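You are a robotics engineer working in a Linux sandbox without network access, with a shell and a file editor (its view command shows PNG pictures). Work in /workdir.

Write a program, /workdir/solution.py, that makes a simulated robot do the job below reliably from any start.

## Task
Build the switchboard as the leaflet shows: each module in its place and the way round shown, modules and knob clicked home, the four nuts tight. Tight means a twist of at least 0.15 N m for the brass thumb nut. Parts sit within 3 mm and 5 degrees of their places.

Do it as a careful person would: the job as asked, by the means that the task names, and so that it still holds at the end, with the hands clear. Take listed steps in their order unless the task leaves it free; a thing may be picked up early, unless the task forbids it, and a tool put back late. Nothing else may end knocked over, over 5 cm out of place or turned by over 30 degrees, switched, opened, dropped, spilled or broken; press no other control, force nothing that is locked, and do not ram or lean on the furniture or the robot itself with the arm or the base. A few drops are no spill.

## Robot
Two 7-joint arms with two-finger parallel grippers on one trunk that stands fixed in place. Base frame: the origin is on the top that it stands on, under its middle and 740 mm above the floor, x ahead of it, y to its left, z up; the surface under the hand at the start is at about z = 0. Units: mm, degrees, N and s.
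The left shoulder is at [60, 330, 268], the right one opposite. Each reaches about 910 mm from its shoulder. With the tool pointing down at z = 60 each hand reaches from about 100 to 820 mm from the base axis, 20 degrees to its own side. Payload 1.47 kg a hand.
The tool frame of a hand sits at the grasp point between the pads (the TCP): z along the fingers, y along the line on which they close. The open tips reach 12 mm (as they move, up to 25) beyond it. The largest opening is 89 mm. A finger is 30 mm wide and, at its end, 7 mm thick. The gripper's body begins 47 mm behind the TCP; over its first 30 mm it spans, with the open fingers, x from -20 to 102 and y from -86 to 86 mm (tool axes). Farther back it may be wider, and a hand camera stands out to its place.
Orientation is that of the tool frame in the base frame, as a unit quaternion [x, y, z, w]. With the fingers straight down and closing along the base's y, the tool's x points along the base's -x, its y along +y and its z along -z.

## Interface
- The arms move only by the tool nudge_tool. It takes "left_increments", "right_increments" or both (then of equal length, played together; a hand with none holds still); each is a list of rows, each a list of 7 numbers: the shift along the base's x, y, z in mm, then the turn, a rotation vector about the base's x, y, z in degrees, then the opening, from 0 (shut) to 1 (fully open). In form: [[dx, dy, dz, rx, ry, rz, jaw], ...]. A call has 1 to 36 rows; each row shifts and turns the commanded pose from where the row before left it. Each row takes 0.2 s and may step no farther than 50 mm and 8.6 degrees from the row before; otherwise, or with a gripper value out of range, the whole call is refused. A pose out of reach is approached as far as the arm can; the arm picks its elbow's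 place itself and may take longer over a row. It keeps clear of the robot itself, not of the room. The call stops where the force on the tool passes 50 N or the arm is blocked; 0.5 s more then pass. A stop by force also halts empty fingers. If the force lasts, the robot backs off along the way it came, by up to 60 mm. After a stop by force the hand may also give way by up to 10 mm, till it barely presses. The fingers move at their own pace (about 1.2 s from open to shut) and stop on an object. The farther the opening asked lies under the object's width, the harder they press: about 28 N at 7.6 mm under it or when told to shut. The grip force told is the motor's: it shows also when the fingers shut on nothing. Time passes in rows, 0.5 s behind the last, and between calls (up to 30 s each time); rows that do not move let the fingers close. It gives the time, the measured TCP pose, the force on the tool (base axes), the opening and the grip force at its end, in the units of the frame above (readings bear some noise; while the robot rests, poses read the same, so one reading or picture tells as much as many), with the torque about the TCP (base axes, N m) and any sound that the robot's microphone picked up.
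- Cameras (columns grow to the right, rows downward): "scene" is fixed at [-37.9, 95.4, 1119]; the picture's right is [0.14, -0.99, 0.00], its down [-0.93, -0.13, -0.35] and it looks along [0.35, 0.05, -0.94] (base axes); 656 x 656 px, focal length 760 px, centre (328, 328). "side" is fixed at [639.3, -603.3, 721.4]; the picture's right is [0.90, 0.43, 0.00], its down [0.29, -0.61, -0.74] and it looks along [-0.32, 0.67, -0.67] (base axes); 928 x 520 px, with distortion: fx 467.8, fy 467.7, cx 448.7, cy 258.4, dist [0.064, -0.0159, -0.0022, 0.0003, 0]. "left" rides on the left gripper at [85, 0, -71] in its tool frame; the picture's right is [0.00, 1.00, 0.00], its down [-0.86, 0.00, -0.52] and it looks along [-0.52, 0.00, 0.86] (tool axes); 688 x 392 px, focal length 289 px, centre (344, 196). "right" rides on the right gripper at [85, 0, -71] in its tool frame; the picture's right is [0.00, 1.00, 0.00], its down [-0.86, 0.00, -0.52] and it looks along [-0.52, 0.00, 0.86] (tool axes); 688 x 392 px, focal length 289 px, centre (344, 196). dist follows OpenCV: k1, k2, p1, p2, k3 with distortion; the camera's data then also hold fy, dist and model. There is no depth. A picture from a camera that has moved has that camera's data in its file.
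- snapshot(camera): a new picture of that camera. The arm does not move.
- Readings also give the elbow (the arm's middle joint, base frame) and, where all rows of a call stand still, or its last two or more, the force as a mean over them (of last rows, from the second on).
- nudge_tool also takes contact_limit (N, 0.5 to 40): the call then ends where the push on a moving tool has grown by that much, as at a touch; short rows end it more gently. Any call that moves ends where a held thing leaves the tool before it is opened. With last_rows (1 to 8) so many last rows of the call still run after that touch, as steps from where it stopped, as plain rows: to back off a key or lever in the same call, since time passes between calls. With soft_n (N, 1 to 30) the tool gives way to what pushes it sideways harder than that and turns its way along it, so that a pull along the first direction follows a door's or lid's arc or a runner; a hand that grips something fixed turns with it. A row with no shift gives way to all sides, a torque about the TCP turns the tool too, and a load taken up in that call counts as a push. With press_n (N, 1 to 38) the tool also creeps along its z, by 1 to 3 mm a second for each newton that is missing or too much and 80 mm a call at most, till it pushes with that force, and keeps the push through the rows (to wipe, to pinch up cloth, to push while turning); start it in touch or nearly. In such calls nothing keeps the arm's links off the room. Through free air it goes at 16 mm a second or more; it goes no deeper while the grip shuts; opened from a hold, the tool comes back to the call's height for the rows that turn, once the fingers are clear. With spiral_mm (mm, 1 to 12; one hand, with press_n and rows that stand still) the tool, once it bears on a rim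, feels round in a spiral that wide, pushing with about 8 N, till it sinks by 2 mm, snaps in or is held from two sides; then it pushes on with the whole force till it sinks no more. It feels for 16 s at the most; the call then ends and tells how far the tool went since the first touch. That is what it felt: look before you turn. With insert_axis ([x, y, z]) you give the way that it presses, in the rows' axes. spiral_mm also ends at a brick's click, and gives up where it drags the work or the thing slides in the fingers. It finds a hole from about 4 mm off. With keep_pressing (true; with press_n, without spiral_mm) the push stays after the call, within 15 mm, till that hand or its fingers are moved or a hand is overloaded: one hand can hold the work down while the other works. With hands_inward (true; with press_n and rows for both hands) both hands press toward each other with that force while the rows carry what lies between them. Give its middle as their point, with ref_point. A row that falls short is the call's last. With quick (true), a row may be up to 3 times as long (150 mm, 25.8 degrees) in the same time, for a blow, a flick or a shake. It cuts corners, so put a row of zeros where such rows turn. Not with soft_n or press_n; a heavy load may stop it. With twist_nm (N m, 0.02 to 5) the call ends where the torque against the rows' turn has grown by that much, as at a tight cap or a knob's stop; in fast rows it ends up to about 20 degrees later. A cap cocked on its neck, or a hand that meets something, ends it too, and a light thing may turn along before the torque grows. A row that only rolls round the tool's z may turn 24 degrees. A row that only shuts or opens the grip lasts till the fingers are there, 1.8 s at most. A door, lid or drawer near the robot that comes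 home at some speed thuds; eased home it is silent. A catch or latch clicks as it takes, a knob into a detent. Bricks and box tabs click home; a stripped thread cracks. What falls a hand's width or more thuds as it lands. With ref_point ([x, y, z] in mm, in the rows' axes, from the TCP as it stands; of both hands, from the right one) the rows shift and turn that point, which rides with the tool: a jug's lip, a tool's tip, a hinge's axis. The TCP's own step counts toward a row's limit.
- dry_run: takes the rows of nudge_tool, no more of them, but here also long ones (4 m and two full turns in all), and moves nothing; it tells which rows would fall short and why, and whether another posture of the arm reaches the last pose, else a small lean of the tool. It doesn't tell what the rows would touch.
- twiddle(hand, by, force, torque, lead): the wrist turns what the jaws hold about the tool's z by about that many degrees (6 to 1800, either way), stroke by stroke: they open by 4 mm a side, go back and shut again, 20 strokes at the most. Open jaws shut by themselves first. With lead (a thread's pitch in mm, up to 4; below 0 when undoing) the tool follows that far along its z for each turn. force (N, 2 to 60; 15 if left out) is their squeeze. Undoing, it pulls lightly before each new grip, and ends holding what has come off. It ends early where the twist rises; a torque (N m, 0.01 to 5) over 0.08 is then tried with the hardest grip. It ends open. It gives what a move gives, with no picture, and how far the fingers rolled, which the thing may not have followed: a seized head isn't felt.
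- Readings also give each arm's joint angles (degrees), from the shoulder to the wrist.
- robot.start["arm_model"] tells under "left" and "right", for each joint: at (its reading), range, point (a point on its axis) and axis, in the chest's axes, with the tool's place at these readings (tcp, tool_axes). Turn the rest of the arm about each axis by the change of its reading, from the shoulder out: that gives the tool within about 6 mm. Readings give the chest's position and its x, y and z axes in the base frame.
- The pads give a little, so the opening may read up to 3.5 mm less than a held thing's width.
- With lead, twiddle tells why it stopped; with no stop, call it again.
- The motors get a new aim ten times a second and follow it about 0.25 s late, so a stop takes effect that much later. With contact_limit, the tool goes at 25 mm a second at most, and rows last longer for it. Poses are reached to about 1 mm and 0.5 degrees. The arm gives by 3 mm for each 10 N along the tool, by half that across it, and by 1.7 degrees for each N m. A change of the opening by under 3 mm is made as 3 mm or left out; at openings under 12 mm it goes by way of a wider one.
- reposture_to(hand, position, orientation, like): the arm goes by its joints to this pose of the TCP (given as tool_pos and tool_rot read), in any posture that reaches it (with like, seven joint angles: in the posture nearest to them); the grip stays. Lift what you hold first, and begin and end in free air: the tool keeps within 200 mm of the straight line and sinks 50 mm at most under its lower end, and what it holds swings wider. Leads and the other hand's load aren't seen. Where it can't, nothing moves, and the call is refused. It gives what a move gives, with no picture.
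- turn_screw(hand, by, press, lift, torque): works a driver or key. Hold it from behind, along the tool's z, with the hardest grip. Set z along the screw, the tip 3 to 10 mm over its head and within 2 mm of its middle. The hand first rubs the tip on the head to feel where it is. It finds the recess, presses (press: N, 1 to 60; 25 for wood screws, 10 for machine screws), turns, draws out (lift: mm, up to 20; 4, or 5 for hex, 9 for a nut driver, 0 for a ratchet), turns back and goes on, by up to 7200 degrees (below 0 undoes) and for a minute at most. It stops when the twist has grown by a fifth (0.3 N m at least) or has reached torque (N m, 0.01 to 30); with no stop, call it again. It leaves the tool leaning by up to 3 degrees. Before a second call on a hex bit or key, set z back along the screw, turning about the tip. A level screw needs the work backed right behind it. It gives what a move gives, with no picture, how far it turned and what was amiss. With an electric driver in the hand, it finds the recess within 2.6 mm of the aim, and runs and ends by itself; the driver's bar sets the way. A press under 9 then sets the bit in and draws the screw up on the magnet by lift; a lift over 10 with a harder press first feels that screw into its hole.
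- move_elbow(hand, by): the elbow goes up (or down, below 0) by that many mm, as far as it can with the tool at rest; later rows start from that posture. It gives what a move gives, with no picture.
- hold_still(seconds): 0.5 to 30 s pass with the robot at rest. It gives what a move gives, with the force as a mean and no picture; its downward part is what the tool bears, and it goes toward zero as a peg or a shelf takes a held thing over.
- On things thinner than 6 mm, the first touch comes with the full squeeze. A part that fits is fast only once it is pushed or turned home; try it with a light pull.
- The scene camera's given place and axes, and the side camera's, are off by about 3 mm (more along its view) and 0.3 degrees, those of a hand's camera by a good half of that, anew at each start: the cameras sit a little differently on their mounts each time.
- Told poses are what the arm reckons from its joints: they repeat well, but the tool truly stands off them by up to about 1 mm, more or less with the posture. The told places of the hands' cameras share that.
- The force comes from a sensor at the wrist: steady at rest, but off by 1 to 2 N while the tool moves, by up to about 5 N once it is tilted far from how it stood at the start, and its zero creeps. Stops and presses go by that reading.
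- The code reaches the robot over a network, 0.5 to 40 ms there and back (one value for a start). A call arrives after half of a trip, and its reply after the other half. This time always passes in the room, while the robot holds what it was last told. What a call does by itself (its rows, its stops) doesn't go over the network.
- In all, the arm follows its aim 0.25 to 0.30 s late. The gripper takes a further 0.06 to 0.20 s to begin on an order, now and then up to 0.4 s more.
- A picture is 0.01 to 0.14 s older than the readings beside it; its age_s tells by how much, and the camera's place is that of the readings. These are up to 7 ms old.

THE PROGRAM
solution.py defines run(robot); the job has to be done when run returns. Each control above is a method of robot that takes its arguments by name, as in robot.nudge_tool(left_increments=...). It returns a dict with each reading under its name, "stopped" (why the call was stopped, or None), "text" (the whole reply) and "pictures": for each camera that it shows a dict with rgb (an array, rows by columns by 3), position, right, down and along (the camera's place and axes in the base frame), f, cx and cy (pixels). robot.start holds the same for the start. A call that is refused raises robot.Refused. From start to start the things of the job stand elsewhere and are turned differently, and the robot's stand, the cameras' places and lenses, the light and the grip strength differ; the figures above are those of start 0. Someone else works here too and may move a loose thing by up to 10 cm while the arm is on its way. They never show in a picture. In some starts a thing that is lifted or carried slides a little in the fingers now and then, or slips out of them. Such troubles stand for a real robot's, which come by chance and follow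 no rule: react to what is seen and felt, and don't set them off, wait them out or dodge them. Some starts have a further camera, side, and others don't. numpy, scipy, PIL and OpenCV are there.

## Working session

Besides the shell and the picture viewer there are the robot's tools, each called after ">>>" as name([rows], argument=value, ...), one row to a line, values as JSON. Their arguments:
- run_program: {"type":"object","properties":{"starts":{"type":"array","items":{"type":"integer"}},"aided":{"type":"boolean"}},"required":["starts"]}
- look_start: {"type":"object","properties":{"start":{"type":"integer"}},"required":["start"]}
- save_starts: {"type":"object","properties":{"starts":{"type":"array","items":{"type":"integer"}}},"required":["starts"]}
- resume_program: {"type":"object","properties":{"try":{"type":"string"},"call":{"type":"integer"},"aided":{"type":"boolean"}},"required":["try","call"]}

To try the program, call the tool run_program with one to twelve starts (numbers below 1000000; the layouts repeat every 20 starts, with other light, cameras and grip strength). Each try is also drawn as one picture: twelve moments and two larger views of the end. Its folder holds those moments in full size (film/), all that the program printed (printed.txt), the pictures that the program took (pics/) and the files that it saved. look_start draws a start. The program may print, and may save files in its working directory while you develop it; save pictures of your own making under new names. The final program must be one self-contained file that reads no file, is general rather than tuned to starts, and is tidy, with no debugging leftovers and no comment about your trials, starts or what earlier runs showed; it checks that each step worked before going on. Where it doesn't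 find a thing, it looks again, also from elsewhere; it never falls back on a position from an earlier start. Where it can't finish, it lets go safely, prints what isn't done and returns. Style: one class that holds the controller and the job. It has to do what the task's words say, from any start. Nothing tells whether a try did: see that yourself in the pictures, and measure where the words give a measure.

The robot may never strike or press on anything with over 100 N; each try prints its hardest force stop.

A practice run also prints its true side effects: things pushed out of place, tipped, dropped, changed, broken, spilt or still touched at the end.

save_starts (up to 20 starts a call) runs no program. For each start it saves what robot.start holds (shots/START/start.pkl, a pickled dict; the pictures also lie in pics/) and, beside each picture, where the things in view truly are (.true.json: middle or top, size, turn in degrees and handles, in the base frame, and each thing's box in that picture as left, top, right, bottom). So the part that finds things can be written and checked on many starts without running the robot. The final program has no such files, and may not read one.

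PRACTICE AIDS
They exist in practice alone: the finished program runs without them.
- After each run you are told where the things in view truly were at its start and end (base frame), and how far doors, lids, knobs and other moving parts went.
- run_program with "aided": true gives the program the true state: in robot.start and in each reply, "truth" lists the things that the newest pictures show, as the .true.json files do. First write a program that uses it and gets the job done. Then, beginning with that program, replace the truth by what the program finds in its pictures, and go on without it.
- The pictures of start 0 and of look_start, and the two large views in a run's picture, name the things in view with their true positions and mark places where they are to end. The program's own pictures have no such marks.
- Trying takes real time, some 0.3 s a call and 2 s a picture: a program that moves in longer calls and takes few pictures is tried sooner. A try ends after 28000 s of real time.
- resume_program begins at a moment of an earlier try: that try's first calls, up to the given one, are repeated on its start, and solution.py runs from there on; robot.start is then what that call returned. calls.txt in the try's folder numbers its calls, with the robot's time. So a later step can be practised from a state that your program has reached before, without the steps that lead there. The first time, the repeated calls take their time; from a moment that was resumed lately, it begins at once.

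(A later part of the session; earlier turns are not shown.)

```bash
cd /workdir; cat src/a_head.py src/b1_shapes.py
```

```text
"""Builds the modular switchboard that the leaflet shows, with two arms and their hand cameras.

Lengths are mm, angles degrees, poses 4 x 4 matrices in the base frame. A part's own frame has its
origin under its middle, z out of its face and y toward the top of the leaflet's view from above.
"""
from contextlib import suppress
from functools import lru_cache
from heapq import heappop, heappush
from itertools import count, cycle, islice, product
from types import SimpleNamespace as Record

import cv2
import numpy as np
from scipy.spatial import ConvexHull
from scipy.spatial.transform import Rotation

HANDS = ("left", "right")
UP = np.array([0.0, 0.0, 1.0])
FULL_OPENING = 89.0
DOWNWARD = np.diag([-1.0, 1.0, -1.0, 1.0])
CAMERA_PLACE = np.array([85.0, 0.0, -71.0])
CAMERA_LEAN = 31.07
HOVER = 80.0
ELBOW_ROOM = 45.0
LINK_RADIUS = 62.0
# The shifts and turns that are open to a thing which lies flat, and to one which lies anyhow.
FLAT, ANYHOW = np.array([1, 1, 0, 0, 0, 1]), np.ones(6)

BOX_TOP, GRID_TOP, COVER_TOP, STUD_TOP, STRIP_TOP = 40.0, 46.0, 51.0, 66.0, 14.0
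BODY_HEIGHT, CAP_TOP, KNOB_TOP, NUT_TOP = 18.0, 28.0, 16.0, 22.0
PLATE = (250.0, 170.0)
STUDS = ((-110, 68), (110, -68), (110, 68), (-110, -68))
WIDE = ("charger", "fan", "socket")
NARROW = ("lamp", "breaker", "rocker")
ROUND = ("knob", "nut")
PLATES = ("grid", "cover")
# The leaflet's steps 3 to 5: each module with the middle of its slot on the grid.
SLOTS = (("charger", 0, -37), ("fan", 0, 37), ("socket", -45, -37), ("socket", 45, -37),
         ("lamp", -56.25, 37), ("breaker", -78.75, 37),
         ("rocker", -33.75, 37), ("rocker", 33.75, 37), ("rocker", 56.25, 37),
         ("rocker", 78.75, 37), ("rocker", -78.75, -37), ("rocker", 78.75, -37))
# The leaflet's steps 2 to 8: each part with its place on the box.
STEPS = (("grid", 0, 0, BOX_TOP), *((*slot, GRID_TOP - BODY_HEIGHT) for slot in SLOTS),
         ("knob", 0, 37, GRID_TOP - BODY_HEIGHT + CAP_TOP), ("cover", 0, 0, GRID_TOP),
         *(("nut", *stud, COVER_TOP) for stud in STUDS))
# For each kind: how far above its seat the hand lowers it, from where on it is surely on its way in,
# the most force for that, and how far the fingers then open.
INSERTION = {"grid": (-2, 2.5, 12, 46), "cover": (14, 16, 8, 36), "knob": (1, 8, 19, 35), "nut": (2, 9, 4, 31),
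             **dict.fromkeys(WIDE + NARROW, (6.5, 14.5, 14, 54))}
STOCK = {"charger": 1, "fan": 1, "socket": 2, "lamp": 1, "breaker": 1, "rocker": 6, "knob": 1, "nut": 4}

# How each material differs from the green mat around it, as the mean and the spread of three
# logarithms: red against blue, green against both, and brightness.
COLOURS = {"black": ((0.06, -0.12, -0.9), (0.08, 0.07, 0.5)), "white": ((0.11, -0.15, 0.6), (0.045, 0.04, 0.4)),
           "grey": ((0.0, -0.15, 0.1), (0.04, 0.04, 0.35)), "blue": ((-0.52, -0.13, 0.05), (0.13, 0.05, 0.45)),
           "red": ((1.0, -0.44, -0.4), (0.38, 0.15, 0.5)), "orange": ((1.3, -0.05, -0.3), (0.35, 0.1, 0.5)),
           "brass": ((1.2, 0.15, 0.0), (0.35, 0.15, 0.7)), "wood": ((0.6, -0.16, -0.35), (0.18, 0.07, 0.55)),
           "beige": ((0.34, -0.1, 0.7), (0.07, 0.04, 0.3))}
MATERIALS = tuple(COLOURS)


# ---------------------------------------------------------------- poses

def pose(place=(0, 0, 0), yaw=0.0, pitch=0.0, roll=0.0):
    (sy, sp, sr), (cy, cp, cr) = (f(np.radians([yaw, pitch, roll])) for f in (np.sin, np.cos))
    return np.array([[cy * cp, cy * sp * sr - sy * cr, cy * sp * cr + sy * sr, place[0]],
                     [sy * cp, sy * sp * sr + cy * cr, sy * sp * cr - cy * sr, place[1]],
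                     [-sp, cp * sr, cp * cr, place[2]], [0, 0, 0, 1]])


def tool_pose(place, yaw=0.0, pitch=0.0, roll=0.0):
    """A hand's pose; with all angles zero it points down and its camera is toward the robot."""
    return pose(place, yaw, pitch, roll) @ DOWNWARD


def camera_at(place, yaw, lean=0.0):
    """A hand's pose in which its camera is at a place and looks down, or by lean more toward the fingers."""
    tool = tool_pose((0, 0, 0), yaw, CAMERA_LEAN - lean)
    return shifted(tool, place - apply(tool, CAMERA_PLACE))


def tool_numbers(tool):
    """The place, yaw, pitch and roll that give this pose in tool_pose."""
    m = tool @ DOWNWARD
    angles = np.arctan2(m[1, 0], m[0, 0]), -np.arcsin(np.clip(m[2, 0], -1, 1)), np.arctan2(m[2, 1], m[2, 2])
    return np.r_[tool[:3, 3], np.degrees(angles)]


def inverse(frame):
    result = np.eye(4)
    result[:3, :3] = frame[:3, :3].T
    result[:3, 3] = -frame[:3, :3].T @ frame[:3, 3]
    return result


def apply(frame, points):
    return np.asarray(points, float) @ frame[:3, :3].T + frame[:3, 3]


def shifted(frame, by):
    result = frame.copy()
    result[:3, 3] += by
    return result


def turned(frame, angle, about):
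    """The pose turned about the upright through a point."""
    return pose(about, angle) @ shifted(frame, -np.asarray(about))


def upright(frame):
    """The pose of a thing that stands on the table, nearest to this one."""
    return pose(frame[:3, 3] * (1, 1, 0), heading(frame[:, 0]))


def small_move(step):
    """The pose made of a shift and a rotation vector."""
    result = pose(step[:3])
    result[:3, :3] = Rotation.from_rotvec(step[3:], degrees=True).as_matrix()
    return result


def stepped(frames, steps, middle):
    """Each of the poses after each of the steps: a shift, and a rotation vector about the thing's middle."""
    result = np.repeat(frames[:, None], len(steps), 1)
    result[..., :3, :3] = Rotation.from_rotvec(steps[:, 3:], degrees=True).as_matrix() @ result[..., :3, :3]
    result[..., :3, 3] += steps[:, :3] + (frames[:, None, :3, :3] - result[..., :3, :3]) @ middle
    return result


def difference(start, end):
    """The shift and rotation vector, in the base's axes, that lead from one pose to another."""
    turn = Rotation.from_matrix(end[:3, :3] @ start[:3, :3].T).as_rotvec(degrees=True)
    return np.r_[end[:3, 3] - start[:3, 3], turn]


def lattice(reach, spacing):
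    """Level offsets in a square pattern, out to this distance."""
    steps = np.arange(-reach, reach + 1, spacing)
    offsets = np.array(list(product(steps, steps, [0.0])))
    return offsets[norm(offsets) < 1.2 * reach]


def heading(vector):
    return np.degrees(np.arctan2(vector[1], vector[0]))


def wrap(angle):
    return (angle + 180) % 360 - 180


def norm(vectors):
    return np.linalg.norm(vectors, axis=-1)


def unit(vectors):
    return vectors / (norm(vectors)[..., None] + 1e-12)


# ---------------------------------------------------------------- shapes

def oblong(width, height, x=0.0, y=0.0):
    return np.array([[-1, -1], [1, -1], [1, 1], [-1, 1]]) * [width / 2, height / 2] + [x, y]


def disc(diameter, x=0.0, y=0.0):
    angles = np.radians(np.arange(0.5, 16) * 22.5)
    return np.c_[np.cos(angles), np.sin(angles)] * diameter * 0.507 + [x, y]


def ring(outline, height):
    return np.c_[outline, np.full(len(outline), height)]


def edge_rows(start, end, faces, spacing, smooth=False):
    """Points along an edge, each with the edge's way and the normals of the two faces that meet there."""
    count = max(1, round(norm(end - start) / spacing))
    return [np.r_[start + (end - start) * (i + 0.5) / count, unit(end - start), faces[0], faces[1], smooth]
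            for i in range(count)]


def face_rows(polygon, normal, material, spacing):
    """Points all over a face, each with the face's normal, its share of the area and its material."""
    axes = np.array([unit(polygon[1] - polygon[0]), unit(np.cross(normal, polygon[1] - polygon[0]))])
    flat = (polygon - polygon[0]) @ axes.T
    low, size = flat.min(0), np.ptp(flat, axis=0)
    counts = np.ceil(size / spacing).astype(int)
    cells = low + (np.argwhere(np.ones(counts)) + 0.5) * size / counts
    return [np.r_[polygon[0] + cell @ axes, normal, np.prod(size / counts), MATERIALS.index(material)]
            for cell in cells[within(flat, cells)]]


def within(outline, points):
    sides, offsets = np.roll(outline, -1, 0) - outline, points[:, None] - outline
    return (sides[:, 0] * offsets[..., 1] >= sides[:, 1] * offsets[..., 0]).all(1)


def prism(outline, bottom, top, material, top_outline=None, spacing=2.0):
    """A convex solid between two level outlines."""
    low, high = ring(outline, bottom), ring(outline if top_outline is None else top_outline, top)
    sides = unit(np.cross(low - np.roll(low, 1, 0), high - low))
    edges, faces = [], face_rows(high, UP, material, spacing) + face_rows(low[::-1], -UP, material, spacing)
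    for i, side in enumerate(sides):
        edges += edge_rows(high[i - 1], high[i], (UP, side), spacing) + edge_rows(low[i - 1], low[i], (-UP, side), spacing)
        edges += edge_rows(low[i - 1], high[i - 1], (sides[i - 1], side), spacing, smooth=len(sides) > 4)
        faces += face_rows(np.array([low[i - 1], low[i], high[i], high[i - 1]]), side, material, spacing)
    planes = np.c_[np.vstack([sides, UP, -UP]), -np.r_[(sides * low).sum(1), top, -bottom]]
    return Record(edges=np.array(edges), faces=np.array(faces), solids=[planes], corners=np.vstack([low, high]))


def marked(shape, outlines, height, material=None, spacing=2.0):
    """The shape with patches of another material on a level face; without a material they are openings."""
    edges, faces = list(shape.edges), shape.faces.copy()
    normal = UP if height == shape.corners[:, 2].max() else -UP
    for outline in outlines:
        border = ring(outline, height)
        edges += [row for i in range(len(border)) for row in edge_rows(border[i - 1], border[i], (normal, normal), spacing)]
        inside = within(outline, faces[:, :2]) & (np.abs(faces[:, 2] - height) < 0.01)
        if material:
            faces[inside, 7] = MATERIALS.index(material)
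        else:
            faces = faces[~inside]
    return Record(edges=np.array(edges), faces=faces, solids=shape.solids, corners=shape.corners)


def moved(shape, frame):
    def carry(rows, vectors):
        turned = [rows[:, 3 * i:3 * i + 3] @ frame[:3, :3].T for i in range(1, vectors + 1)]
        return np.hstack([apply(frame, rows[:, :3]), *turned, rows[:, 3 * vectors + 3:]])
    return Record(edges=carry(shape.edges, 3), faces=carry(shape.faces, 1), corners=apply(frame, shape.corners),
                  solids=[planes @ inverse(frame) for planes in shape.solids])


def joined(*shapes):
    solids = [planes for shape in shapes for planes in shape.solids]
    faces = np.vstack([shape.faces for shape in shapes])
    outside = faces[:, :3] + 0.1 * faces[:, 3:6]
    faces = faces[np.all([(outside @ planes[:, :3].T + planes[:, 3]).max(1) > 0 for planes in solids], axis=0)]
    return Record(edges=np.vstack([shape.edges for shape in shapes]), solids=solids,
                  faces=np.random.default_rng(0).permutation(faces), corners=np.vstack([s.corners for s in shapes]))


def module_shape(kind):
    body, cap = (41.1, 44.4) if kind in WIDE else (18.7, 22)
    colour = {"charger": "grey", "fan": "blue", "lamp": "red", "breaker": "black"}.get(kind, "white")
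    face = prism(oblong(cap, 44.6), BODY_HEIGHT, CAP_TOP, colour)
    back = prism(oblong(body - 4.6, 33.8), 0, 3, "black", oblong(body, 38.4))
    parts = [marked(back, [oblong(8, 7, 0, y) for y in (-11, 11)], 0, "brass"),
             prism(oblong(body, 38.4), 3, BODY_HEIGHT, "black")]
    if kind == "charger":
        face = marked(face, [oblong(13.2, 5.35, 0, y) for y in (-9.2, 9.2)], CAP_TOP, "black")
    elif kind == "socket":
        pins = (8, 0, 9.5), (5.25, -10.2, -2.6), (5.25, 10.2, -2.6), (6.6, -9.45, -13.6), (6.6, 9.45, -13.6)
        face = marked(face, [disc(*pin) for pin in pins], CAP_TOP, "black")
    elif kind == "fan":
        parts.append(prism(disc(5.8), CAP_TOP, 37, "grey"))
    elif kind == "lamp":
        parts.append(prism(disc(14), CAP_TOP, 32, "red", disc(8)))
    elif kind == "breaker":
        parts.append(prism(oblong(11.3, 7.7, 0, -9), CAP_TOP, 35, "orange"))
    else:
        paddle = marked(prism(oblong(18.2, 40.3), -4, 0, "white"), [oblong(10, 4, 0, 14.5)], 0, "red")
        parts.append(moved(paddle, pose((0, 0, 30.5), roll=-4)))
    return joined(face, *parts)


def openings_of(kind):
    if kind == "grid":
        return [oblong(41.85 if module in WIDE else 19.35, 39.3, x, y) for module, x, y in SLOTS]
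    return [oblong(181, 46.3, 0, y) for y in (-37, 37)] if kind == "cover" else []


@lru_cache(None)
def shape_of(kind):
    """The shape of a kind of thing; a number stands for the box with that many of the steps done."""
    if isinstance(kind, int):
        box = marked(prism(oblong(*PLATE), 0, BOX_TOP, "wood", spacing=5), [oblong(194.4, 138.6)], BOX_TOP, "wood", 5)
        studs = [prism(disc(4.6, *stud), BOX_TOP, STUD_TOP - 1.5, "brass") for stud in STUDS]
        return joined(box, *studs, *(moved(shape_of(part), pose(place)) for part, *place in STEPS[:kind]))
    if kind == "knob":
        return joined(prism(disc(26), 0, 14.2, "black"), prism(disc(26), 14.2, KNOB_TOP, "black", disc(22.5)))
    if kind == "nut":
        head = marked(prism(disc(22), 10.5, NUT_TOP, "brass"), [disc(4.9)], NUT_TOP, "black")
        return joined(marked(prism(disc(14.8), 0, 10.5, "brass"), [disc(4.9)], 0, "black"), head)
    if kind in PLATES:
        thickness, material = (GRID_TOP - BOX_TOP, "grey") if kind == "grid" else (COVER_TOP - GRID_TOP, "beige")
        holes = openings_of(kind) + [disc(5.6, *stud) for stud in STUDS]
        plate = marked(prism(oblong(*PLATE), 0, thickness, material, spacing=5), holes, thickness, spacing=5)
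        bars = ((250, 27.7, 0, 0), (250, 24.9, 0, 72.6), (250, 24.9, 0, -72.6), (34.5, 170, 107.8, 0), (34.5, 170, -107.8, 0))
        if kind == "cover":
            plate.solids = [prism(oblong(*bar), 0, thickness, material, spacing=50).solids[0] for bar in bars]
        return joined(plate)
    if kind == "leaflet":
        return joined(prism(oblong(160, 420, 80), 0, 267, "white", oblong(6, 420, 157), spacing=15))
    return module_shape(kind)


@lru_cache(None)
def rests_of(kind):
    """The poses in which a part can lie on the table, its middle over the origin; upright comes first."""
    if kind not in STOCK:
        return [pose()]
    points = shape_of(kind).corners
    middle, planes, rests = middle_of(kind), ConvexHull(points).equations, []
    downs = [-UP, (-1, 0, 0), UP] + {"knob": [], "nut": [(-1, 0, -0.5)]}.get(kind, [(1, 0, 0), (0, 1, 0), (0, -1, 0)])
    for down in downs:
        plane = planes[np.argmax((planes[:, :3] @ down) / -(planes[:, :3] @ middle + planes[:, 3]))]
        rest = pose()
        rest[:3, :3] = Rotation.align_vectors([-UP], [plane[:3]])[0].as_matrix()
        rests.append(shifted(rest, [*-apply(rest, middle)[:2], -plane[3]]))
    return rests


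def middle_of(kind):
    return UP * (16 if kind in WIDE + NARROW else {"knob": KNOB_TOP / 2, "nut": 13}.get(kind, 0))


def like_turns(kind):
    """The turns about its own z that leave a thing as it was."""
    return range(0, 360, 30) if kind in ROUND else (0, 180) if kind in (0, "cover", "charger", "fan", "lamp") else (0,)
```

```bash
cd /workdir; cat src/b2_edges.py src/b3_colours.py
```

```text
# ---------------------------------------------------------------- fitting shapes to edges in pictures

def make_view(picture, mount):
    told = pose(picture["position"])
    told[:3, :3] = Rotation.from_matrix(np.c_[picture["right"], picture["down"], picture["along"]]).as_matrix()
    rgb = cv2.GaussianBlur(picture["rgb"].astype(np.float32), (0, 0), 0.7)
    usable = np.pad(np.ones(np.subtract(rgb.shape[:2], 6), np.uint8), 3)
    return Record(camera=told @ mount, focal=picture["f"], rgb=rgb, usable=usable,
                  centre=np.array([picture["cx"], picture["cy"]]) - 0.5)


def project(view, points):
    """The pixels of points that are given in the camera's own frame."""
    return points[..., :2] / points[..., 2:].clip(1) * view.focal + view.centre


def pixel_index(view, pixels):
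    """Rows and columns for looking pixels up; those outside the picture land on its unusable border."""
    rows, columns = view.usable.shape
    return (pixels[..., 1] + 0.5).clip(0, rows - 1).astype(int), (pixels[..., 0] + 0.5).clip(0, columns - 1).astype(int)


def silhouette(view, points, margin):
    """The mask of the convex body with these corners, widened by so many pixels."""
    points, mask = apply(inverse(view.camera), points), np.zeros_like(view.usable)
    ahead, behind = points[points[:, 2] >= 15], points[points[:, 2] < 15, None]
    if len(ahead):
        cuts = ahead + (behind - ahead) * (ahead[:, 2:] - 15) / (ahead[:, 2:] - behind[..., 2:])
        hull = cv2.convexHull(project(view, np.vstack([ahead, *cuts])).round().astype(np.int32))
        cv2.fillConvexPoly(mask, hull, 1)
        cv2.polylines(mask, [hull], True, 1, 2 * margin + 1)
    return mask > 0


def covered(view, kind, frame, margin):
    """The mask of what a thing hides; a plate's openings stay free."""
    mask = silhouette(view, apply(frame, shape_of(kind).corners), margin)
    for outline in openings_of(kind):
        below, above = (silhouette(view, apply(frame, ring(outline, height)), 0) for height in (0, 6))
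        mask &= cv2.erode(np.uint8(below & above), np.ones((2 * margin + 1,) * 2, np.uint8)) == 0
    return mask


def in_sight(shape, points, eye):
    """Which of the points on a shape aren't hidden from the eye by the shape itself."""
    rays, clear = unit(eye - points), np.ones(len(points), bool)
    for planes in shape.solids:
        gap, rate = -(points @ planes[:, :3].T + planes[:, 3] + 0.05), rays @ planes[:, :3].T + 1e-9
        enter, leave = np.where(rate < 0, gap / rate, 0.1).max(1), np.where(rate > 0, gap / rate, 1e9).min(1)
        clear &= enter.clip(0.1) >= leave
    return clear


def seen_edges(view, shape, frame):
    """The visible edge points of a shape at this pose in the camera's frame, their pixels and normals."""
    eye, edges = inverse(frame)[:3, 3], shape.edges
    first, second = (((eye - edges[:, :3]) * edges[:, i:i + 3]).sum(1) > 0 for i in (6, 9))
    pixels = project(view, apply(frame, edges[:, :3]))
    keep = np.where(edges[:, 12] > 0, first != second, first | second) & (view.usable[pixel_index(view, pixels)] > 0)
    keep[keep] = in_sight(shape, edges[keep, :3], eye)
    edges, pixels = edges[keep], pixels[keep]
    along = unit(project(view, apply(frame, edges[:, :3] + 0.1 * edges[:, 3:6])) - pixels)
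    return edges[:, :3], pixels, along[:, ::-1] * [1, -1]


def edge_profiles(view, pixels, normals, reach):
    """How sharply the picture changes across each edge point, in quarter pixels from -reach to reach."""
    offsets = np.arange(-4 * reach - 3, 4 * reach + 4)[:, None] / 4
    colours = 0
    for aside in (-1, 0, 1):
        at = ((pixels + aside * normals[:, ::-1] * [1, -1])[:, None] + offsets * normals[:, None]).astype(np.float32)
        colours = colours + cv2.remap(view.rgb, at[..., 0], at[..., 1], cv2.INTER_CUBIC, borderMode=cv2.BORDER_REPLICATE) / 3
    return norm(colours[:, 6:] - colours[:, :-6]) / np.sqrt(4 * colours[:, 3:-3].mean(2).clip(8) + 50)


def measure_edges(views, shape, placing, values, spread, reach):
    """Edge profiles in all views, and how far each edge point moves across itself with each value."""
    profiles, rates = [np.zeros((0, 8 * reach + 1))], [np.zeros((0, len(values)))]
    for view in views:
        points, pixels, normals = seen_edges(view, shape, placing(view, values))
        if len(points):
            profiles.append(edge_profiles(view, pixels, normals, reach))
            moves = [project(view, apply(placing(view, values + step), points)) - pixels for step in np.diag(spread) / 100]
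            rates.append((np.array(moves) * normals).sum(2).T * 100)
    return np.vstack(profiles), np.vstack(rates)


def best_shift(profiles, rates):
    """The change of the values, within one spread each, that lays most edge points on edges."""
    random, best = np.random.default_rng(0), np.zeros((1, rates.shape[1]))
    strength, rows = np.tanh(profiles / 3), np.arange(len(profiles))
    for width in (1, 0.35, 0.15):
        tries = np.vstack([best, (best + random.uniform(-width, width, (900 // len(best), *best.shape)).clip(-1, 1)).reshape(-1, best.shape[1])])
        columns = (4 * tries @ rates.T + profiles.shape[1] / 2).clip(0, profiles.shape[1] - 1).astype(int)
        best = tries[np.argsort(-strength[rows, columns].mean(1))[:12]]
    return best[0]


def align(views, shape, placing, spread, search=True):
    """Fits the values of placing(view, values), which gives the shape's pose in a view's camera frame.

    Returns them with the share of the visible edge points that lie on an edge.
    """
    values, spread = np.zeros(len(spread)), np.array(spread, float)
    if search:
        profiles, rates = measure_edges(views, shape, placing, values, spread, 16)
        values += best_shift(profiles, rates) * spread if len(rates) else 0
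    for reach in (3, 2, 2):
        profiles, rates = measure_edges(views, shape, placing, values, spread, reach)
        if len(rates) < 12:
            return values, 0.0
        offsets, rows = np.arange(1 - 4 * reach, 4 * reach) / 4, np.arange(len(rates))
        before, middle, after = profiles[:, :-2], profiles[:, 1:-1], profiles[:, 2:]
        peaks = ((middle >= before) & (middle > after)) * middle
        i = (np.sqrt(peaks) * np.exp(-(offsets / reach) ** 2)).argmax(1)
        found = offsets[i] + ((before - after) / (before - 2 * middle + after).clip(None, -1e-6))[rows, i].clip(-1, 1) / 8
        trust, step = np.tanh(peaks[rows, i]) ** 2, np.zeros(len(values))
        for _ in range(5):
            weights = trust / (1 + ((found - rates @ step) / (0.25 * reach)) ** 2)
            step = np.linalg.solve((rates.T * weights) @ rates + np.eye(len(values)), (rates.T * weights) @ found - values / spread)
        values += step * spread
    return values, float(np.mean(trust * np.exp(-((found - rates @ step) / 0.9) ** 2)))


def fit_in_place(views, kind, frame, spread):
    """A thing's pose after shifts and turns of about these spreads; those without a spread are left out."""
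    def shoved(values):
        return stepped(frame[None], (values @ np.eye(6)[spread > 0])[None], middle_of(kind))[0, 0]

    values, quality = align(views, shape_of(kind), lambda view, v: inverse(view.camera) @ shoved(v), spread[spread > 0])
    return shoved(values), quality


def fit_in_hand(view, shape, tool, grip, slack):
    """A held thing's pose in the tool frame; slack is how far it can slide across and along the fingers, and swing."""
    def slipped(values):
        return pose(UP * 18) @ small_move(values) @ shifted(grip, UP * -18)

    values, quality = align([view], shape, lambda view, v: inverse(view.camera) @ tool @ slipped(v),
                            (slack[0], 0.8, slack[1], 0.6, slack[2], 0.6))
    return slipped(values), quality


def fit_mount(views, shape, frame):
    """How a hand's camera truly sits on its mount, from views of one level thing with the hand turned."""
    def slid(values):
        return frame @ pose((*values[:2], 0), values[2])

    values, quality = align(views, shape, lambda view, v: inverse(view.camera @ small_move(v[3:])) @ slid(v),
                            (2, 2, 0.5, 2, 2, 4, 0.25, 0.25, 0.25), search=False)
    return slid(values), small_move(values[3:]), quality


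# ---------------------------------------------------------------- finding things by their colours

def colour_features(view):
    return np.log(view.rgb + 4) @ np.float32([[1, -0.5, 1 / 3], [0, 1, 1 / 3], [-1, -0.5, 1 / 3]])


def mat_colour(view):
    """The hue that the mat has in this camera: that of the greenest large part of the picture."""
    hues = colour_features(view)[::3, ::3, :2].reshape(-1, 2)
    return np.median(hues[hues[:, 1] > np.percentile(hues[:, 1], 93) - 0.05], axis=0)


def weigh_colours(view, hue):
    """Adds where the mat is seen, and for each material how much each pixel speaks for it, from -1 to 1."""
    def spread_out(values):
        small = cv2.resize(values, None, fx=1 / 8, fy=1 / 8, interpolation=cv2.INTER_AREA)
        return cv2.resize(cv2.GaussianBlur(small, (0, 0), 4), values.shape[::-1])

    def like_mat(hues):
        return 1 / (1 + np.square(hues / np.float32([0.11, 0.07])).sum(2) ** 3)

    features = colour_features(view) - np.float32([*hue, 0])
    weights = like_mat(features[..., :2]) * view.usable + np.float32(1e-4)
    features[..., 2] -= spread_out(weights * features[..., 2]) / spread_out(weights)
    dark = 0.5 - np.tanh(5 * (features[..., 2] + 0.95)) / 2
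    glare = ((view.rgb[..., ::2].max(2) - 228) / 18).clip(0, 1)
    mat = like_mat(features[..., :2] + features[..., 2:].clip(-0.8, 0) * np.float32([0.09, 0.04])) * (1 - dark) * (1 - glare)
    view.mat = cv2.morphologyEx((mat > 0.5) * view.usable, cv2.MORPH_OPEN, np.ones((7, 7), np.uint8))
    view.foreign, view.evidence = mat < 0.5, np.empty((len(COLOURS), *mat.shape), np.float32)
    for layer, (material, (mean, spread)) in zip(view.evidence, COLOURS.items()):
        alike = 1 / (1 + (np.square((features - np.float32(mean)) / np.float32(spread)).sum(2) / 8) ** 2)
        if material == "black":
            alike = np.maximum(alike, dark * (features[..., 1] > -0.25))
        elif material == "brass":
            alike = np.maximum(alike, 0.7 * (features[..., 2] > 0.8) * (features[..., 0] > 0.18))
        if material in ("white", "beige", "brass"):
            alike = np.maximum(alike, 0.8 * glare * (view.rgb[..., 1] > 200))
        layer[:] = (1 - mat) * (1.2 * alike - 0.2) - mat
    view.open = view.usable.copy()


def on_level(view, pixels, height):
    """Where the rays through these pixels meet a level; rays that don't are taken very far."""
    rays = np.c_[(pixels - view.centre) / view.focal, np.ones(len(pixels))] @ view.camera[:3, :3].T
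    return view.camera[:3, 3] + rays * (height - view.camera[2, 3]) / rays[:, 2:].clip(None, -1e-3)


def support(views, faces, frames):
    """For a shape at each of many poses: the summed evidence under its faces, and their pixels in view and in all."""
    result = np.zeros((3, len(frames)))
    for view in views:
        seen = (inverse(view.camera) @ frames).astype(np.float32)
        turn = seen[:, :3, :3].transpose(0, 2, 1)
        points = faces[:, :3].astype(np.float32) @ turn + seen[:, None, :3, 3]
        facing = -(points * (faces[:, 3:6].astype(np.float32) @ turn)).sum(2)
        areas = faces[:, 6] * facing.clip(0) * view.focal ** 2 / points[..., 2].clip(60) ** 3
        index = pixel_index(view, project(view, points))
        counted = areas * view.open[index]
        result += [(counted * view.evidence[(faces[:, 7].astype(int), *index)]).sum(1), counted.sum(1), areas.sum(1)]
    return result


def placed(frame, places, yaws):
    """A pose over the origin, brought to each of the places with each of the turns."""
    steps = np.array([[*place, 0, 0, yaw] for yaw in yaws for place in places], float)
    return stepped(frame[None], steps, inverse(frame)[:3, 3])[0].reshape(len(yaws), -1, 4, 4)


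def climb(views, kind, frames, steps, keep, samples):
    """Moves each guess toward better support, in ever smaller steps, and keeps the best of them."""
    faces = shape_of(kind).faces
    faces = faces[:samples] * np.r_[np.ones(6), max(1, len(faces) / samples), 1]
    moves = np.vstack([np.zeros(6), np.diag(steps)[steps > 0], -np.diag(steps)[steps > 0]])
    for scale, share in ((1, 1), (1, 1), (1, 0.6), (0.6, 0.6), (0.6, 0.6), (0.4, 0.6), (0.25, 0.6), (0.15, 0)):
        for _ in range(len(moves) // 6):
            tries = stepped(frames, scale * moves, middle_of(kind))
            scores = support(views, faces, tries.reshape(-1, 4, 4))[0].reshape(len(frames), -1)
            frames = tries[np.arange(len(frames)), scores.argmax(1)]
        order = np.argsort(-scores.max(1))[:max(keep, int(len(frames) * share))]
        frames, best = frames[order], scores[order].max(1)
    return list(zip(best, frames))


def is_usual(kind, frame):
    """Whether the thing stands upright or, being narrow, lies on its side."""
    return frame[2, 2] > 0.9 or (kind in NARROW and abs(frame[2, 0]) > 0.9)


def seen_faces(view, kind, frame):
    shape, eye = shape_of(kind), apply(inverse(frame), view.camera[:3, 3])
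    faces = shape.faces[((eye - shape.faces[:, :3]) * shape.faces[:, 3:6]).sum(1) > 0]
    return faces[in_sight(shape, faces[:, :3], eye)]


def discounted(view, things):
    """The view, in which whatever looks like the known things where they are speaks for nothing else."""
    evidence, features = view.evidence.copy(), colour_features(view)
    for thing in things:
        faces = seen_faces(view, thing.kind, thing.frame)
        pixels = project(view, apply(inverse(view.camera) @ thing.frame, faces[:, :3]))
        holes = silhouette(view, apply(thing.frame, shape_of(thing.kind).corners), 0)
        for material in set(faces[:, 7].astype(int)):
            dots = np.zeros_like(view.usable)
            dots[pixel_index(view, pixels[faces[:, 7] == material])] = 1
            if (dots := dots * view.usable).any():
                mask = cv2.dilate(dots, np.ones((11, 11), np.uint8)) > 0
                unlike = np.square((features[mask] - np.median(features[dots > 0], axis=0)) / (0.12, 0.08, 0.4)).sum(1)
                evidence[:, mask] -= (evidence[:, mask].clip(-0.3) + 0.3) / (1 + unlike ** 2)
                evidence[material, mask] = view.evidence[material, mask].clip(None, 0)
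                holes &= cv2.erode(np.uint8(mask), np.ones((7, 7), np.uint8)) == 0
        evidence[MATERIALS.index("black"), holes] = evidence[MATERIALS.index("black"), holes].clip(None, 0)
    return Record(**{**vars(view), "evidence": evidence})


def appraised(views, kind, frame, quality):
    """A thing at this pose, with how well its colours bear it out and how much of it is shown.

    Unusual poses score less, but for those of the round parts, which then show more edges, some of them faint.
    """
    evidence, shown, whole = sum(support([view], seen_faces(view, kind, frame), frame[None])[:, 0] for view in views)
    return Record(kind=kind, frame=frame, quality=quality, match=evidence / (shown + 1), shown=shown / (whole + 1), pixels=shown,
                  score=evidence * quality ** 2 * (1 if is_usual(kind, frame) else {"nut": 1.8, "knob": 1}.get(kind, 0.65)),
                  seen_from=min(norm(view.camera[:3, 3] - frame[:3, 3]) for view in views))


def knob_as_seen(view, frame):
    """A knob's pose, turned end for end if need be: its bore shows as a dark spot, while its top is plain."""
    seen = inverse(view.camera) @ frame
    facing = unit(inverse(seen)[:3, 3] - middle_of("knob"))[2]
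    rings = (project(view, apply(seen, ring(disc(size), KNOB_TOP * (facing > 0)))) for size in (3, 14))
    spot, around = (np.percentile(view.rgb[pixel_index(view, pixels)].mean(1), 20) + 4 for pixels in rings)
    return frame @ pose(UP * KNOB_TOP, roll=180) if abs(facing) > 0.3 and (spot < 0.77 * around) == (facing > 0) else frame


def judged(views, kind, frame, shift, turn, freedom=FLAT):
    frame, quality = fit_in_place(views, kind, frame, np.repeat([shift, turn], 3) * freedom)
    return appraised(views, kind, knob_as_seen(views[0], frame) if kind == "knob" else frame, quality)


def is_sound(thing):
    return min(thing.match, thing.quality) > 0.25 and thing.quality + thing.match / 2 > (0.66 if thing.kind in STOCK else 0.5)


def shows_module(views, kind, frame):
    """Whether the views show the face of a module at this pose, or hardly show that place."""
    shape = shape_of(kind)
    outline = Record(edges=shape.edges[shape.edges[:, 2] >= CAP_TOP], solids=shape.solids)
    face = shape.faces[(shape.faces[:, 2] >= CAP_TOP) & (shape.faces[:, 5] > 0.9) & (shape.faces[:, 7] != MATERIALS.index("black"))]
    _, quality = align(views, outline, lambda view, v: inverse(view.camera) @ frame @ pose((*v, 0)), (0.7, 0.7), search=False)
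    evidence, shown, whole = support(views, face, frame[None])[:, 0]
    return shown < 0.5 * whole or quality + evidence / shown / 2 > 0.52


def centre(thing):
    return apply(thing.frame, middle_of(thing.kind))


def nearest_like(kind, frame, other):
    """Of the poses in which a thing is just as in this one, the nearest to another."""
    turns = range(0, 360, 2) if kind in ROUND else like_turns(kind)
    return min((frame @ pose(yaw=turn) for turn in turns), key=lambda like: norm(difference(like, other)))


def best_of(things):
    return max(things, key=lambda thing: thing.score)


def identified(views, thing, loyalty=1.0):
    """The best of all modules that have this one's outline, each tried every way round.

    While its face is turned away, another kind or way round has to score better by the factor loyalty.
    """
    thing = best_of(judged(views, thing.kind, shifted(thing.frame, offset), 3, 6 if thing.kind in STOCK else 1.5)
                    for offset in lattice(4, 4))
    if thing.kind not in WIDE + NARROW:
        return thing
    kinds = WIDE if thing.kind in WIDE else NARROW
    turns = range(0, 360, 90 if thing.kind in WIDE and abs(thing.frame[2, 2]) > 0.9 else 180)
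    best = best_of(judged(views, kind, frame, 1, 1.5) for kind in kinds for frame in (thing.frame @ pose(yaw=turn) for turn in turns)
                   if frame[2, 2] > -0.5 or abs(apply(frame, shape_of(kind).corners)[:, 2].min()) < 1.5)
    faceless = unit(views[0].camera[:3, 3] - centre(thing)) @ thing.frame[:3, 2] < 0.4
    return thing if faceless and best.score < loyalty * thing.score else best


def recognise(views, place, kinds=STOCK):
    """The small part that best explains what the views show at this place on the table."""
    guesses = []
    for kind in kinds:
        for rest in rests_of(kind):
            yaws = [0] if kind in ROUND and abs(rest[2, 2]) > 0.9 else range(0, 360, 30)
            starts = placed(rest, [place * (1, 1, 0)], yaws)[:, 0]
            score, frame = climb(views, kind, starts, np.repeat([5, 12], 3) * FLAT, 1, 260)[0]
            guesses.append((score * (1 if is_usual(kind, rest) else 0.75), kind, frame))
    things = []
    for _, kind, frame in sorted(guesses, key=lambda guess: -guess[0])[:7]:
        things += [judged(views, kind, turned(frame, turn, apply(frame, middle_of(kind))), 3, 6) for turn in (0, 180)]
    return identified(views, best_of(things))


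def search(views, kind, places, yaws, freedom=FLAT):
    """For each way that a thing can rest, the poses near the places and turns that best explain the views."""
    faces, found = shape_of(kind).faces[:120], []
    steps, samples = ((4, 10), 260) if kind in STOCK else ((12, 6), 1500)
    for rest in rests_of(kind):
        starts = [frames[np.argsort(-support(views, faces, frames)[0])[:3]] for frames in placed(rest, places, yaws)]
        found += climb(views, kind, np.vstack(starts), np.repeat(steps, 3) * freedom, 3, samples)
    return [frame for _, frame in found]


def find_large(views, kind, places, yaws=range(0, 180, 20), freedom=FLAT):
    """The box, a plate or the leaflet."""
    turns = (0,) if kind in (0, "cover", "leaflet") else (0, 180)
    return best_of(judged(views, kind, frame @ pose(yaw=turn), 5, 2, freedom)
                   for frame in search(views, kind, places, yaws, freedom) for turn in turns)


def tipped(views, kind, frame):
    """The best fit of a thing near this pose; a small one is also tried cocked to each side."""
    tilts = np.vstack([np.zeros(3), *(side * 22 * frame[:3, :3].T for side in (-1, 1) if kind in STOCK)])
    return best_of(judged(views, kind, start, 2.5, 6 if kind in STOCK else 2, ANYHOW)
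                   for start in stepped(frame[None], np.c_[0 * tilts, tilts], middle_of(kind))[0])


def tumbled(views, kind, middle):
    """The best fit of a round thing with its middle near this point, from all the ways in which it can lie."""
    starts = (pose(yaw=yaw) @ rest for rest, yaw in product(rests_of(kind), range(0, 360, 30)))
    return best_of(judged(views, kind, shifted(start, middle - apply(start, middle_of(kind))), 2.5, 8, ANYHOW) for start in starts)


def find_askew(views, kind, places, known):
    """A thing that has fallen, and may lie at any tilt on the known ones; None unless each view tells of it."""
    telling = [discounted(view, known) for view in views]
    if kind in PLATES:
        found = find_large(telling, kind, places, range(0, 180, 15), ANYHOW)
    else:
        turns = [0] if kind in ROUND else range(0, 360, 90 if kind in WIDE else 180)
        found = best_of(judged(telling, kind, frame @ pose(yaw=turn), 2.5, 6, ANYHOW)
                        for frame in search(telling, kind, places, range(0, 360, 30), ANYHOW) for turn in turns)
        found = tumbled(views, kind, centre(found)) if kind in ROUND else best_of(
            tipped(telling, kind, found.frame @ pose(yaw=turn)) for turn in turns)
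    found = judged(views, kind, found.frame, 1.5, 3 if kind in STOCK else 1, ANYHOW)
    matches = [seen.match for seen in (appraised([view], kind, found.frame, 1) for view in telling) if seen.shown > 0.4]
    return found if is_sound(found) and matches and min(matches) > 0.02 and max(matches) > 0.12 else None


def blobs(view, farthest):
    """The places on the table of what is in view, not the mat and not yet explained; the largest first."""
    spots = cv2.morphologyEx(view.foreign * view.open, cv2.MORPH_OPEN, np.ones((5, 5), np.uint8))
    _, _, stats, pixels = cv2.connectedComponentsWithStats(spots)
    places = on_level(view, pixels[1:], 12)
    ranges = norm(places - view.camera[:3, 3])
    areas = stats[1:, cv2.CC_STAT_AREA] * (apply(inverse(view.camera), places)[:, 2] / view.focal) ** 3 * view.focal / ranges
    return [places[i] for i in np.argsort(-areas) if areas[i] > 170 and ranges[i] < farthest]
```

```bash
cd /workdir; cat src/e2_looks.py
```

```text
    # ------------------------------------------------------------ looking

    def view(self, picture, solids):
        """A picture of the hand at work made ready for use, without its fingers and these solids."""
        view = make_view(picture, self.arm.mount)
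        fingers = [apply(self.tool(), corners(finger)) for finger in finger_blocks(round(self.reading("width")))]
        for points in fingers + [corners(solid) for solid in solids]:
            view.usable[silhouette(view, points, 3)] = 0
        weigh_colours(view, self.arm.hue)
        view.hand = self.hand
        return view

    def snapshot(self):
        picture = self.robot.snapshot(camera=self.hand)["pictures"][self.hand]
        return self.view(picture, [*self.robot_blocks(self.hand), column(self.arm.foot, 66, 0, 330)])

    def snapshot_from(self, tool):
        self.travel(tool)
        return self.snapshot()

    def measure_table(self, view):
        places = on_level(view, np.argwhere(view.mat)[::7, ::-1], 0)[:, :2]
        low, high = np.percentile(places, (0.05, 99.95), axis=0)
        self.table = np.array([np.minimum(self.table[0], low), np.maximum(self.table[1], high)])

    def close_off(self, view):
        """Leaves out of the search what lies beyond the table or behind the leaflet."""
        outline = oblong(self.table[1, 0], np.ptp(self.table[:, 1]), self.table[1, 0] / 2, self.table[:, 1].mean())
        view.open &= silhouette(view, ring(outline, 0), 0)
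        view.open[covered(view, "leaflet", self.leaflet.frame, 12)] = 0

    def lookouts(self, height):
        """Poses from which the cameras see all of the table, each with its hand."""
        right, left = self.table[:, 1]
        for hand, outer, inner in (("left", left - 220, 60), ("right", right + 220, -60)):
            inner += (left + right) / 2
            for x, y, lean in ((490, outer, 0), (430, outer, 19), (430, inner, 19), (490, inner, 0)):
                yield hand, camera_at((x, y, height), 180, lean)

    def survey(self, heights):
        """Finds everything on the table from the next of these heights, and how the cameras sit on their mounts."""
        views = []
        for hand, tool in self.lookouts(next(heights)):
            self.use(hand)
            self.arm.mount = np.eye(4)
            with suppress(RuntimeError):
                views.append(self.snapshot_from(tool))
        across = np.arange(self.table[0, 1] + 80, self.table[1, 1] - 80, 30)
        self.leaflet = find_large(views, "leaflet", list(product(range(450, 680, 25), across, [0])), [0])
        for view in views:
            self.close_off(view)
        found = [find_large(views, kind, list(product(range(100, 600, 30), across, [height])))
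                 for kind, height in ((0, 0), ("grid", STRIP_TOP), ("cover", STRIP_TOP))]
        if any(thing.quality < 0.18 or thing.match < 0.4 for thing in found):
            raise RuntimeError("the box and the plates weren't all seen")
        self.board, *self.loose = found
        self.stands = [plate.frame for plate in self.loose]
        for hand in reversed(HANDS):
            self.calibrate(hand)
        for view in views:
            view.camera = view.camera @ self.arms[view.hand].mount
            self.find_parts(view)
        return True

    def calibrate(self, hand):
        """Looks at a plate from three turns of the wrist alone, and fits the camera's mount to that."""
        self.use(hand)
        base, obstacles, options = self.arm.foot, self.obstacles(hand), []
        for plate, out in product(self.loose, (0, 50, 100)):
            place = plate.frame[:3, 3] + out * unit((plate.frame[:3, 3] - base) * [1, 1, 0]) + UP * 156
            tools = [tool_pose(place, heading(place - base) + 180 + turn) for turn in (-110, 0, 110)]
            cost = sum(self.effort(hand, tool, FULL_OPENING, obstacles) for tool in tools) + out / 300 + norm(place - base) / 300
            options.append((cost, plate, tools))
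        for _, plate, tools in sorted(options, key=lambda option: option[0])[:3]:
            with suppress(RuntimeError):
                views = [self.snapshot_from(tool) for tool in tools]
                frame, mount, quality = fit_mount(views, shape_of(plate.kind), self.refound(views, plate).frame)
                if quality > 0.45:
                    plate.frame, self.arm.mount = frame, mount
                    return

    def large_things(self):
        return [thing for thing in [self.board, *self.loose] if thing.kind not in STOCK]

    def forget(self, thing):
        self.loose, self.lost_at = [other for other in self.loose if other is not thing], centre(thing)

    def refound(self, views, thing):
        """A known thing fitted anew; a large one that isn't where it was is sought round about, level or tilted."""
        if thing is self.fallen:
            return judged(views, thing.kind, thing.frame, 3, 4)
        found = identified(views, thing, 1.3)
        if thing.kind in ROUND or thing.kind in STOCK and found.quality < 0.55:
            other = recognise(views, centre(thing), STOCK if found.quality < 0.55 else [thing.kind])
            # From straight above, a nut in shadow looks upright either way up.
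            unclear = other.kind == thing.kind == "nut" and unit(views[0].camera[:3, 3] - centre(thing))[2] > 0.975
            return other if other.score > (2.5 if unclear else 1.3) * found.score else found
        for freedom in (FLAT, ANYHOW) if thing.kind not in STOCK else ():
            if not is_sound(found):
                moved_to = find_large(views, thing.kind, upright(thing.frame)[:3, 3] + UP * STRIP_TOP * (thing.kind in PLATES)
                                      + lattice(120, 30), freedom=freedom)
                found = moved_to if moved_to.shown > 0.5 and moved_to.quality > 0.35 else found
        return found

    def follow_up(self, view, thing, least_shown=0.6):
        """Fits a small part anew if the view shows it well; forgets it if it is gone."""
        now = appraised([view], thing.kind, thing.frame, thing.quality)
        if now.shown > least_shown and now.seen_from < 450 and (now.match < 0.4 or now.seen_from < max(230, 0.8 * thing.seen_from)):
            now = self.refound([view], thing)
            if is_sound(now):
                vars(thing).update(vars(now))
            elif now.match < 0.4:
                return self.forget(thing)
        view.open[covered(view, thing.kind, thing.frame, 5)] = 0

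    def find_parts(self, view, wanted=None):
        """Brings the list of small parts up to date with what a view shows; the wanted one may be partly hidden."""
        parts = sorted((thing for thing in self.loose if thing.kind in STOCK),
                       key=lambda thing: norm(centre(thing) - view.camera[:3, 3]))
        if any(thing is self.fallen for thing in parts):
            self.follow_up(view, self.fallen)
        for points in [corners(solid).clip((-np.inf, -np.inf, 0)) for solid in stand_blocks(self.stands)] + [
                apply(thing.frame, shape_of(thing.kind).corners) for thing in self.large_things()]:
            view.open[silhouette(view, points, 5)] = 0
        for thing in parts:
            if thing is not self.fallen:
                self.follow_up(view, thing, 0.3 if thing is wanted else 0.6)
        tried = []
        while places := [place for place in blobs(view, 450) if all(norm(place - other) > 20 for other in tried)]:
            tried.append(places[0])
            thing = recognise([view], places[0])
            if is_sound(thing) and thing.shown > 0.7:
                self.loose = [other for other in self.loose if norm(centre(other) - centre(thing)) > 20] + [thing]
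                view.open[covered(view, thing.kind, thing.frame, 5)] = 0

    def check_grip(self, view):
        """Measures how the held thing sits in the fingers, and takes it out of the view.

        Most likely it is as deep in them as it was taken; else it has slid down. A fan may be a quarter turn off.
        """
        held, tool, fits = self.held, self.tool(), []
        starts = [(x, z, (2.5, 2, 3) if z else (2, 0.4, 0.6)) for x in (-5, 0, 5) for z in (0, 4, 9)] + [(0, 4, (14, 14, 21))]
        for (x, z, slack), turn in product(starts, (0, 90) if held.kind == "fan" else (0,)):
            grip, quality = fit_in_hand(view, shape_of(held.kind), tool, shifted(held.grip @ pose(yaw=turn), (x, 0, z)), slack)
            worth = quality + appraised([view], held.kind, tool @ grip, quality).match / 2
            across, _, along = grip[:3, 3] - held.grip[:3, 3]
            fits.append((worth + 0.15 * (not z) - turn / 1200 + 0.02 * min(0, along) - 0.025 * abs(across), worth, grip))
        _, worth, grip = max(fits, key=lambda fit: fit[0])
        if worth < 0.45:
            raise RuntimeError(f"the {held.kind} doesn't sit in the fingers as it should")
        held.grip = grip

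    def look(self, wanted=None, measure=True):
        """Takes a picture and brings all that it shows up to date; what it bore out gets a new seen_from."""
        view = self.snapshot()
        if self.held:
            if measure:
                self.check_grip(view)
            hidden = covered(view, self.held.kind, self.tool() @ self.held.grip, 3)
            view.usable[hidden] = view.open[hidden] = 0
        self.close_off(view)
        for thing in self.large_things():
            now = appraised([view], thing.kind, thing.frame, thing.quality)
            if now.pixels > 12000 and (now.seen_from < min(330, 0.85 * thing.seen_from) or now.shown > 0.5 and now.match < 0.3):
                found = self.refound([view], thing)
                if is_sound(found):
                    found.frame = nearest_like(thing.kind, found.frame, thing.frame)
                vars(thing).update(vars(found) if is_sound(found) else {"match": now.match})
        self.find_parts(Record(**{**vars(view), "open": view.open.copy()}), wanted)
        return view

    def confirms(self, thing, measure=True):
        """Looks, and says whether that showed the thing."""
        thing.seen_from = np.inf
        self.look(thing, measure)
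        return thing.seen_from < np.inf

    def follow_board(self):
        """Makes sure, with a part lowered to it, that the board hasn't been moved away meanwhile."""
        before = Record(**vars(self.board))
        if not self.confirms(self.board, False) and self.board.match > 0.12:
            self.board.seen_from = before.seen_from
        if self.board.seen_from == np.inf or norm(difference(before.frame, self.board.frame)) > 12:
            raise RuntimeError("the board has been moved")

    def look_round(self, place, height):
        """Two views down on a place from different sides, by the hand that gets them more easily.

        Where there is no room for them, they are taken from nearer to the table's middle.
        """
        inward, options = unit(np.subtract((430, self.table[:, 1].mean()), place[:2])), []
        first_yaw = next(self.first_yaws)
        for back, hand in product((0, 70, 140), HANDS):
            obstacles, over = self.obstacles(hand), (*(place[:2] + back * inward), height)
            tools = {yaw: camera_at(apply(pose(over, yaw), (60, 0, 0)), yaw) for yaw in range(first_yaw, 360, 45)}
            costs = {yaw: self.effort(hand, tool, self.arms[hand].opening, obstacles) for yaw, tool in tools.items()}
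            options += [(costs[a] + costs[b] + back / 35 + 0.3 * (hand != self.hand) - abs(wrap(a - b)) / 900, hand, tools[a], tools[b])
                        for a, b in product(tools, tools) if abs(wrap(a - b)) >= 90]
        cost, hand, *tools = min(options, key=lambda option: option[0])
        if cost == np.inf:
            raise RuntimeError("there is no room to look from")
        self.use(hand)
        for tool in tools:
            self.travel(tool)
            yield self.look()

    def parts(self, kind):
        return [thing for thing in self.loose if thing.kind == kind]

    def is_missing(self, kind):
        return len(self.parts(kind)) < sum(other == kind for other, *_ in self.to_do)

    def note_fallen(self, thing):
        self.fallen = thing
        self.loose.append(thing)

    def inspect(self, kind, place):
        """Looks round a place for a missing part; if it isn't flat on the table, then lying anyhow, far and near."""
        for height, reach in ((280, 150), (220, 20)):
            views = []
            for view in self.look_round(place, height):
                if not self.is_missing(kind):
                    return
                views.append(view)
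            for view, thing in product(views, self.loose):
                if thing.kind in STOCK:
                    view.open[covered(view, thing.kind, thing.frame, 1)] = 0
            places = place * (1, 1, 0) + lattice(reach, 10 if kind in STOCK else 20)
            for thing in self.large_things():
                beneath = distance(bounding_block(thing.kind, thing.frame), places + UP * 17) < 0
                places[beneath, 2] = 50 if thing is self.board else 19
            found = find_askew(views, kind, places, self.large_things())
            if not found:
                return
            place = centre(found)
        if found.quality > 0.34:
            self.note_fallen(found)

    def dropped_in(self, kind, seat):
        """The pose on the board of a part that was lost over its place and sits in it, if one does.

        A module that is cocked there, or that stays high though it was pressed, counts as fallen.
        """
        goal = self.board.frame @ seat
        if not self.is_missing(kind) or norm((self.lost_at - goal[:3, 3])[:2]) > 45:
            return None
        self.board.seen_from = np.inf
        views, engaged = list(self.look_round(goal[:3, 3], 220)), INSERTION[kind][1]
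        goals = [self.board.frame @ seat @ pose(yaw=turn) for turn in ((0, 180) if kind == "grid" else (0,))]
        found = best_of(tipped(views, kind, shifted(goal, UP * engaged * share)) for goal, share in product(goals, (0.1, 0.4, 0.7, 1)))
        if not (self.is_missing(kind) and is_sound(found) and found.match > 0.4):
            return None
        *aside, raised = centre(found) - apply(goals[0], middle_of(kind))
        highest = 4 if kind in WIDE + NARROW and self.doubts > 1 else engaged
        for goal in goals:
            turn = difference(goal, nearest_like(kind, found.frame, goal))[3:]
            if norm(aside) < 3 and -3 < raised < highest and norm(turn[:2]) < 9 and abs(turn[2]) < 16:
                return inverse(self.board.frame) @ goal
        if kind in WIDE + NARROW and found.quality + found.match / 2 > 0.78 and norm(aside) < 6 and raised > 4:
            self.note_fallen(found)
        return None

    def find_board(self):
        """Looks round the board's last place, and farther and farther from it, until it is seen."""
        for offset in sorted(lattice(100, 100), key=norm):
            with suppress(RuntimeError, self.robot.Refused):
                if any(self.board.seen_from < np.inf for _ in self.look_round(self.board.frame[:3, 3] + offset, 290)):
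                    return
        raise RuntimeError("the board wasn't found")

    def seek(self, kind):
        """The loose parts of a kind. A missing one is sought where it was lost, then outward over all the table."""
        right, left = self.table[:, 1]
        stations = product((200, 400, 600), np.linspace(right + 150, left - 150, 5), [0]) if self.vain_searches < 3 else ()
        for place in sorted([self.lost_at] * 2 + [*map(np.array, stations)], key=lambda place: norm(place - self.lost_at)):
            if self.is_missing(kind):
                for thing in self.loose:
                    thing.seen_from = np.inf
                with suppress(RuntimeError, self.robot.Refused):
                    self.inspect(kind, place)
        self.vain_searches += self.is_missing(kind)
        if not self.parts(kind):
            raise RuntimeError(f"no {kind} was found")
        return self.parts(kind)
```

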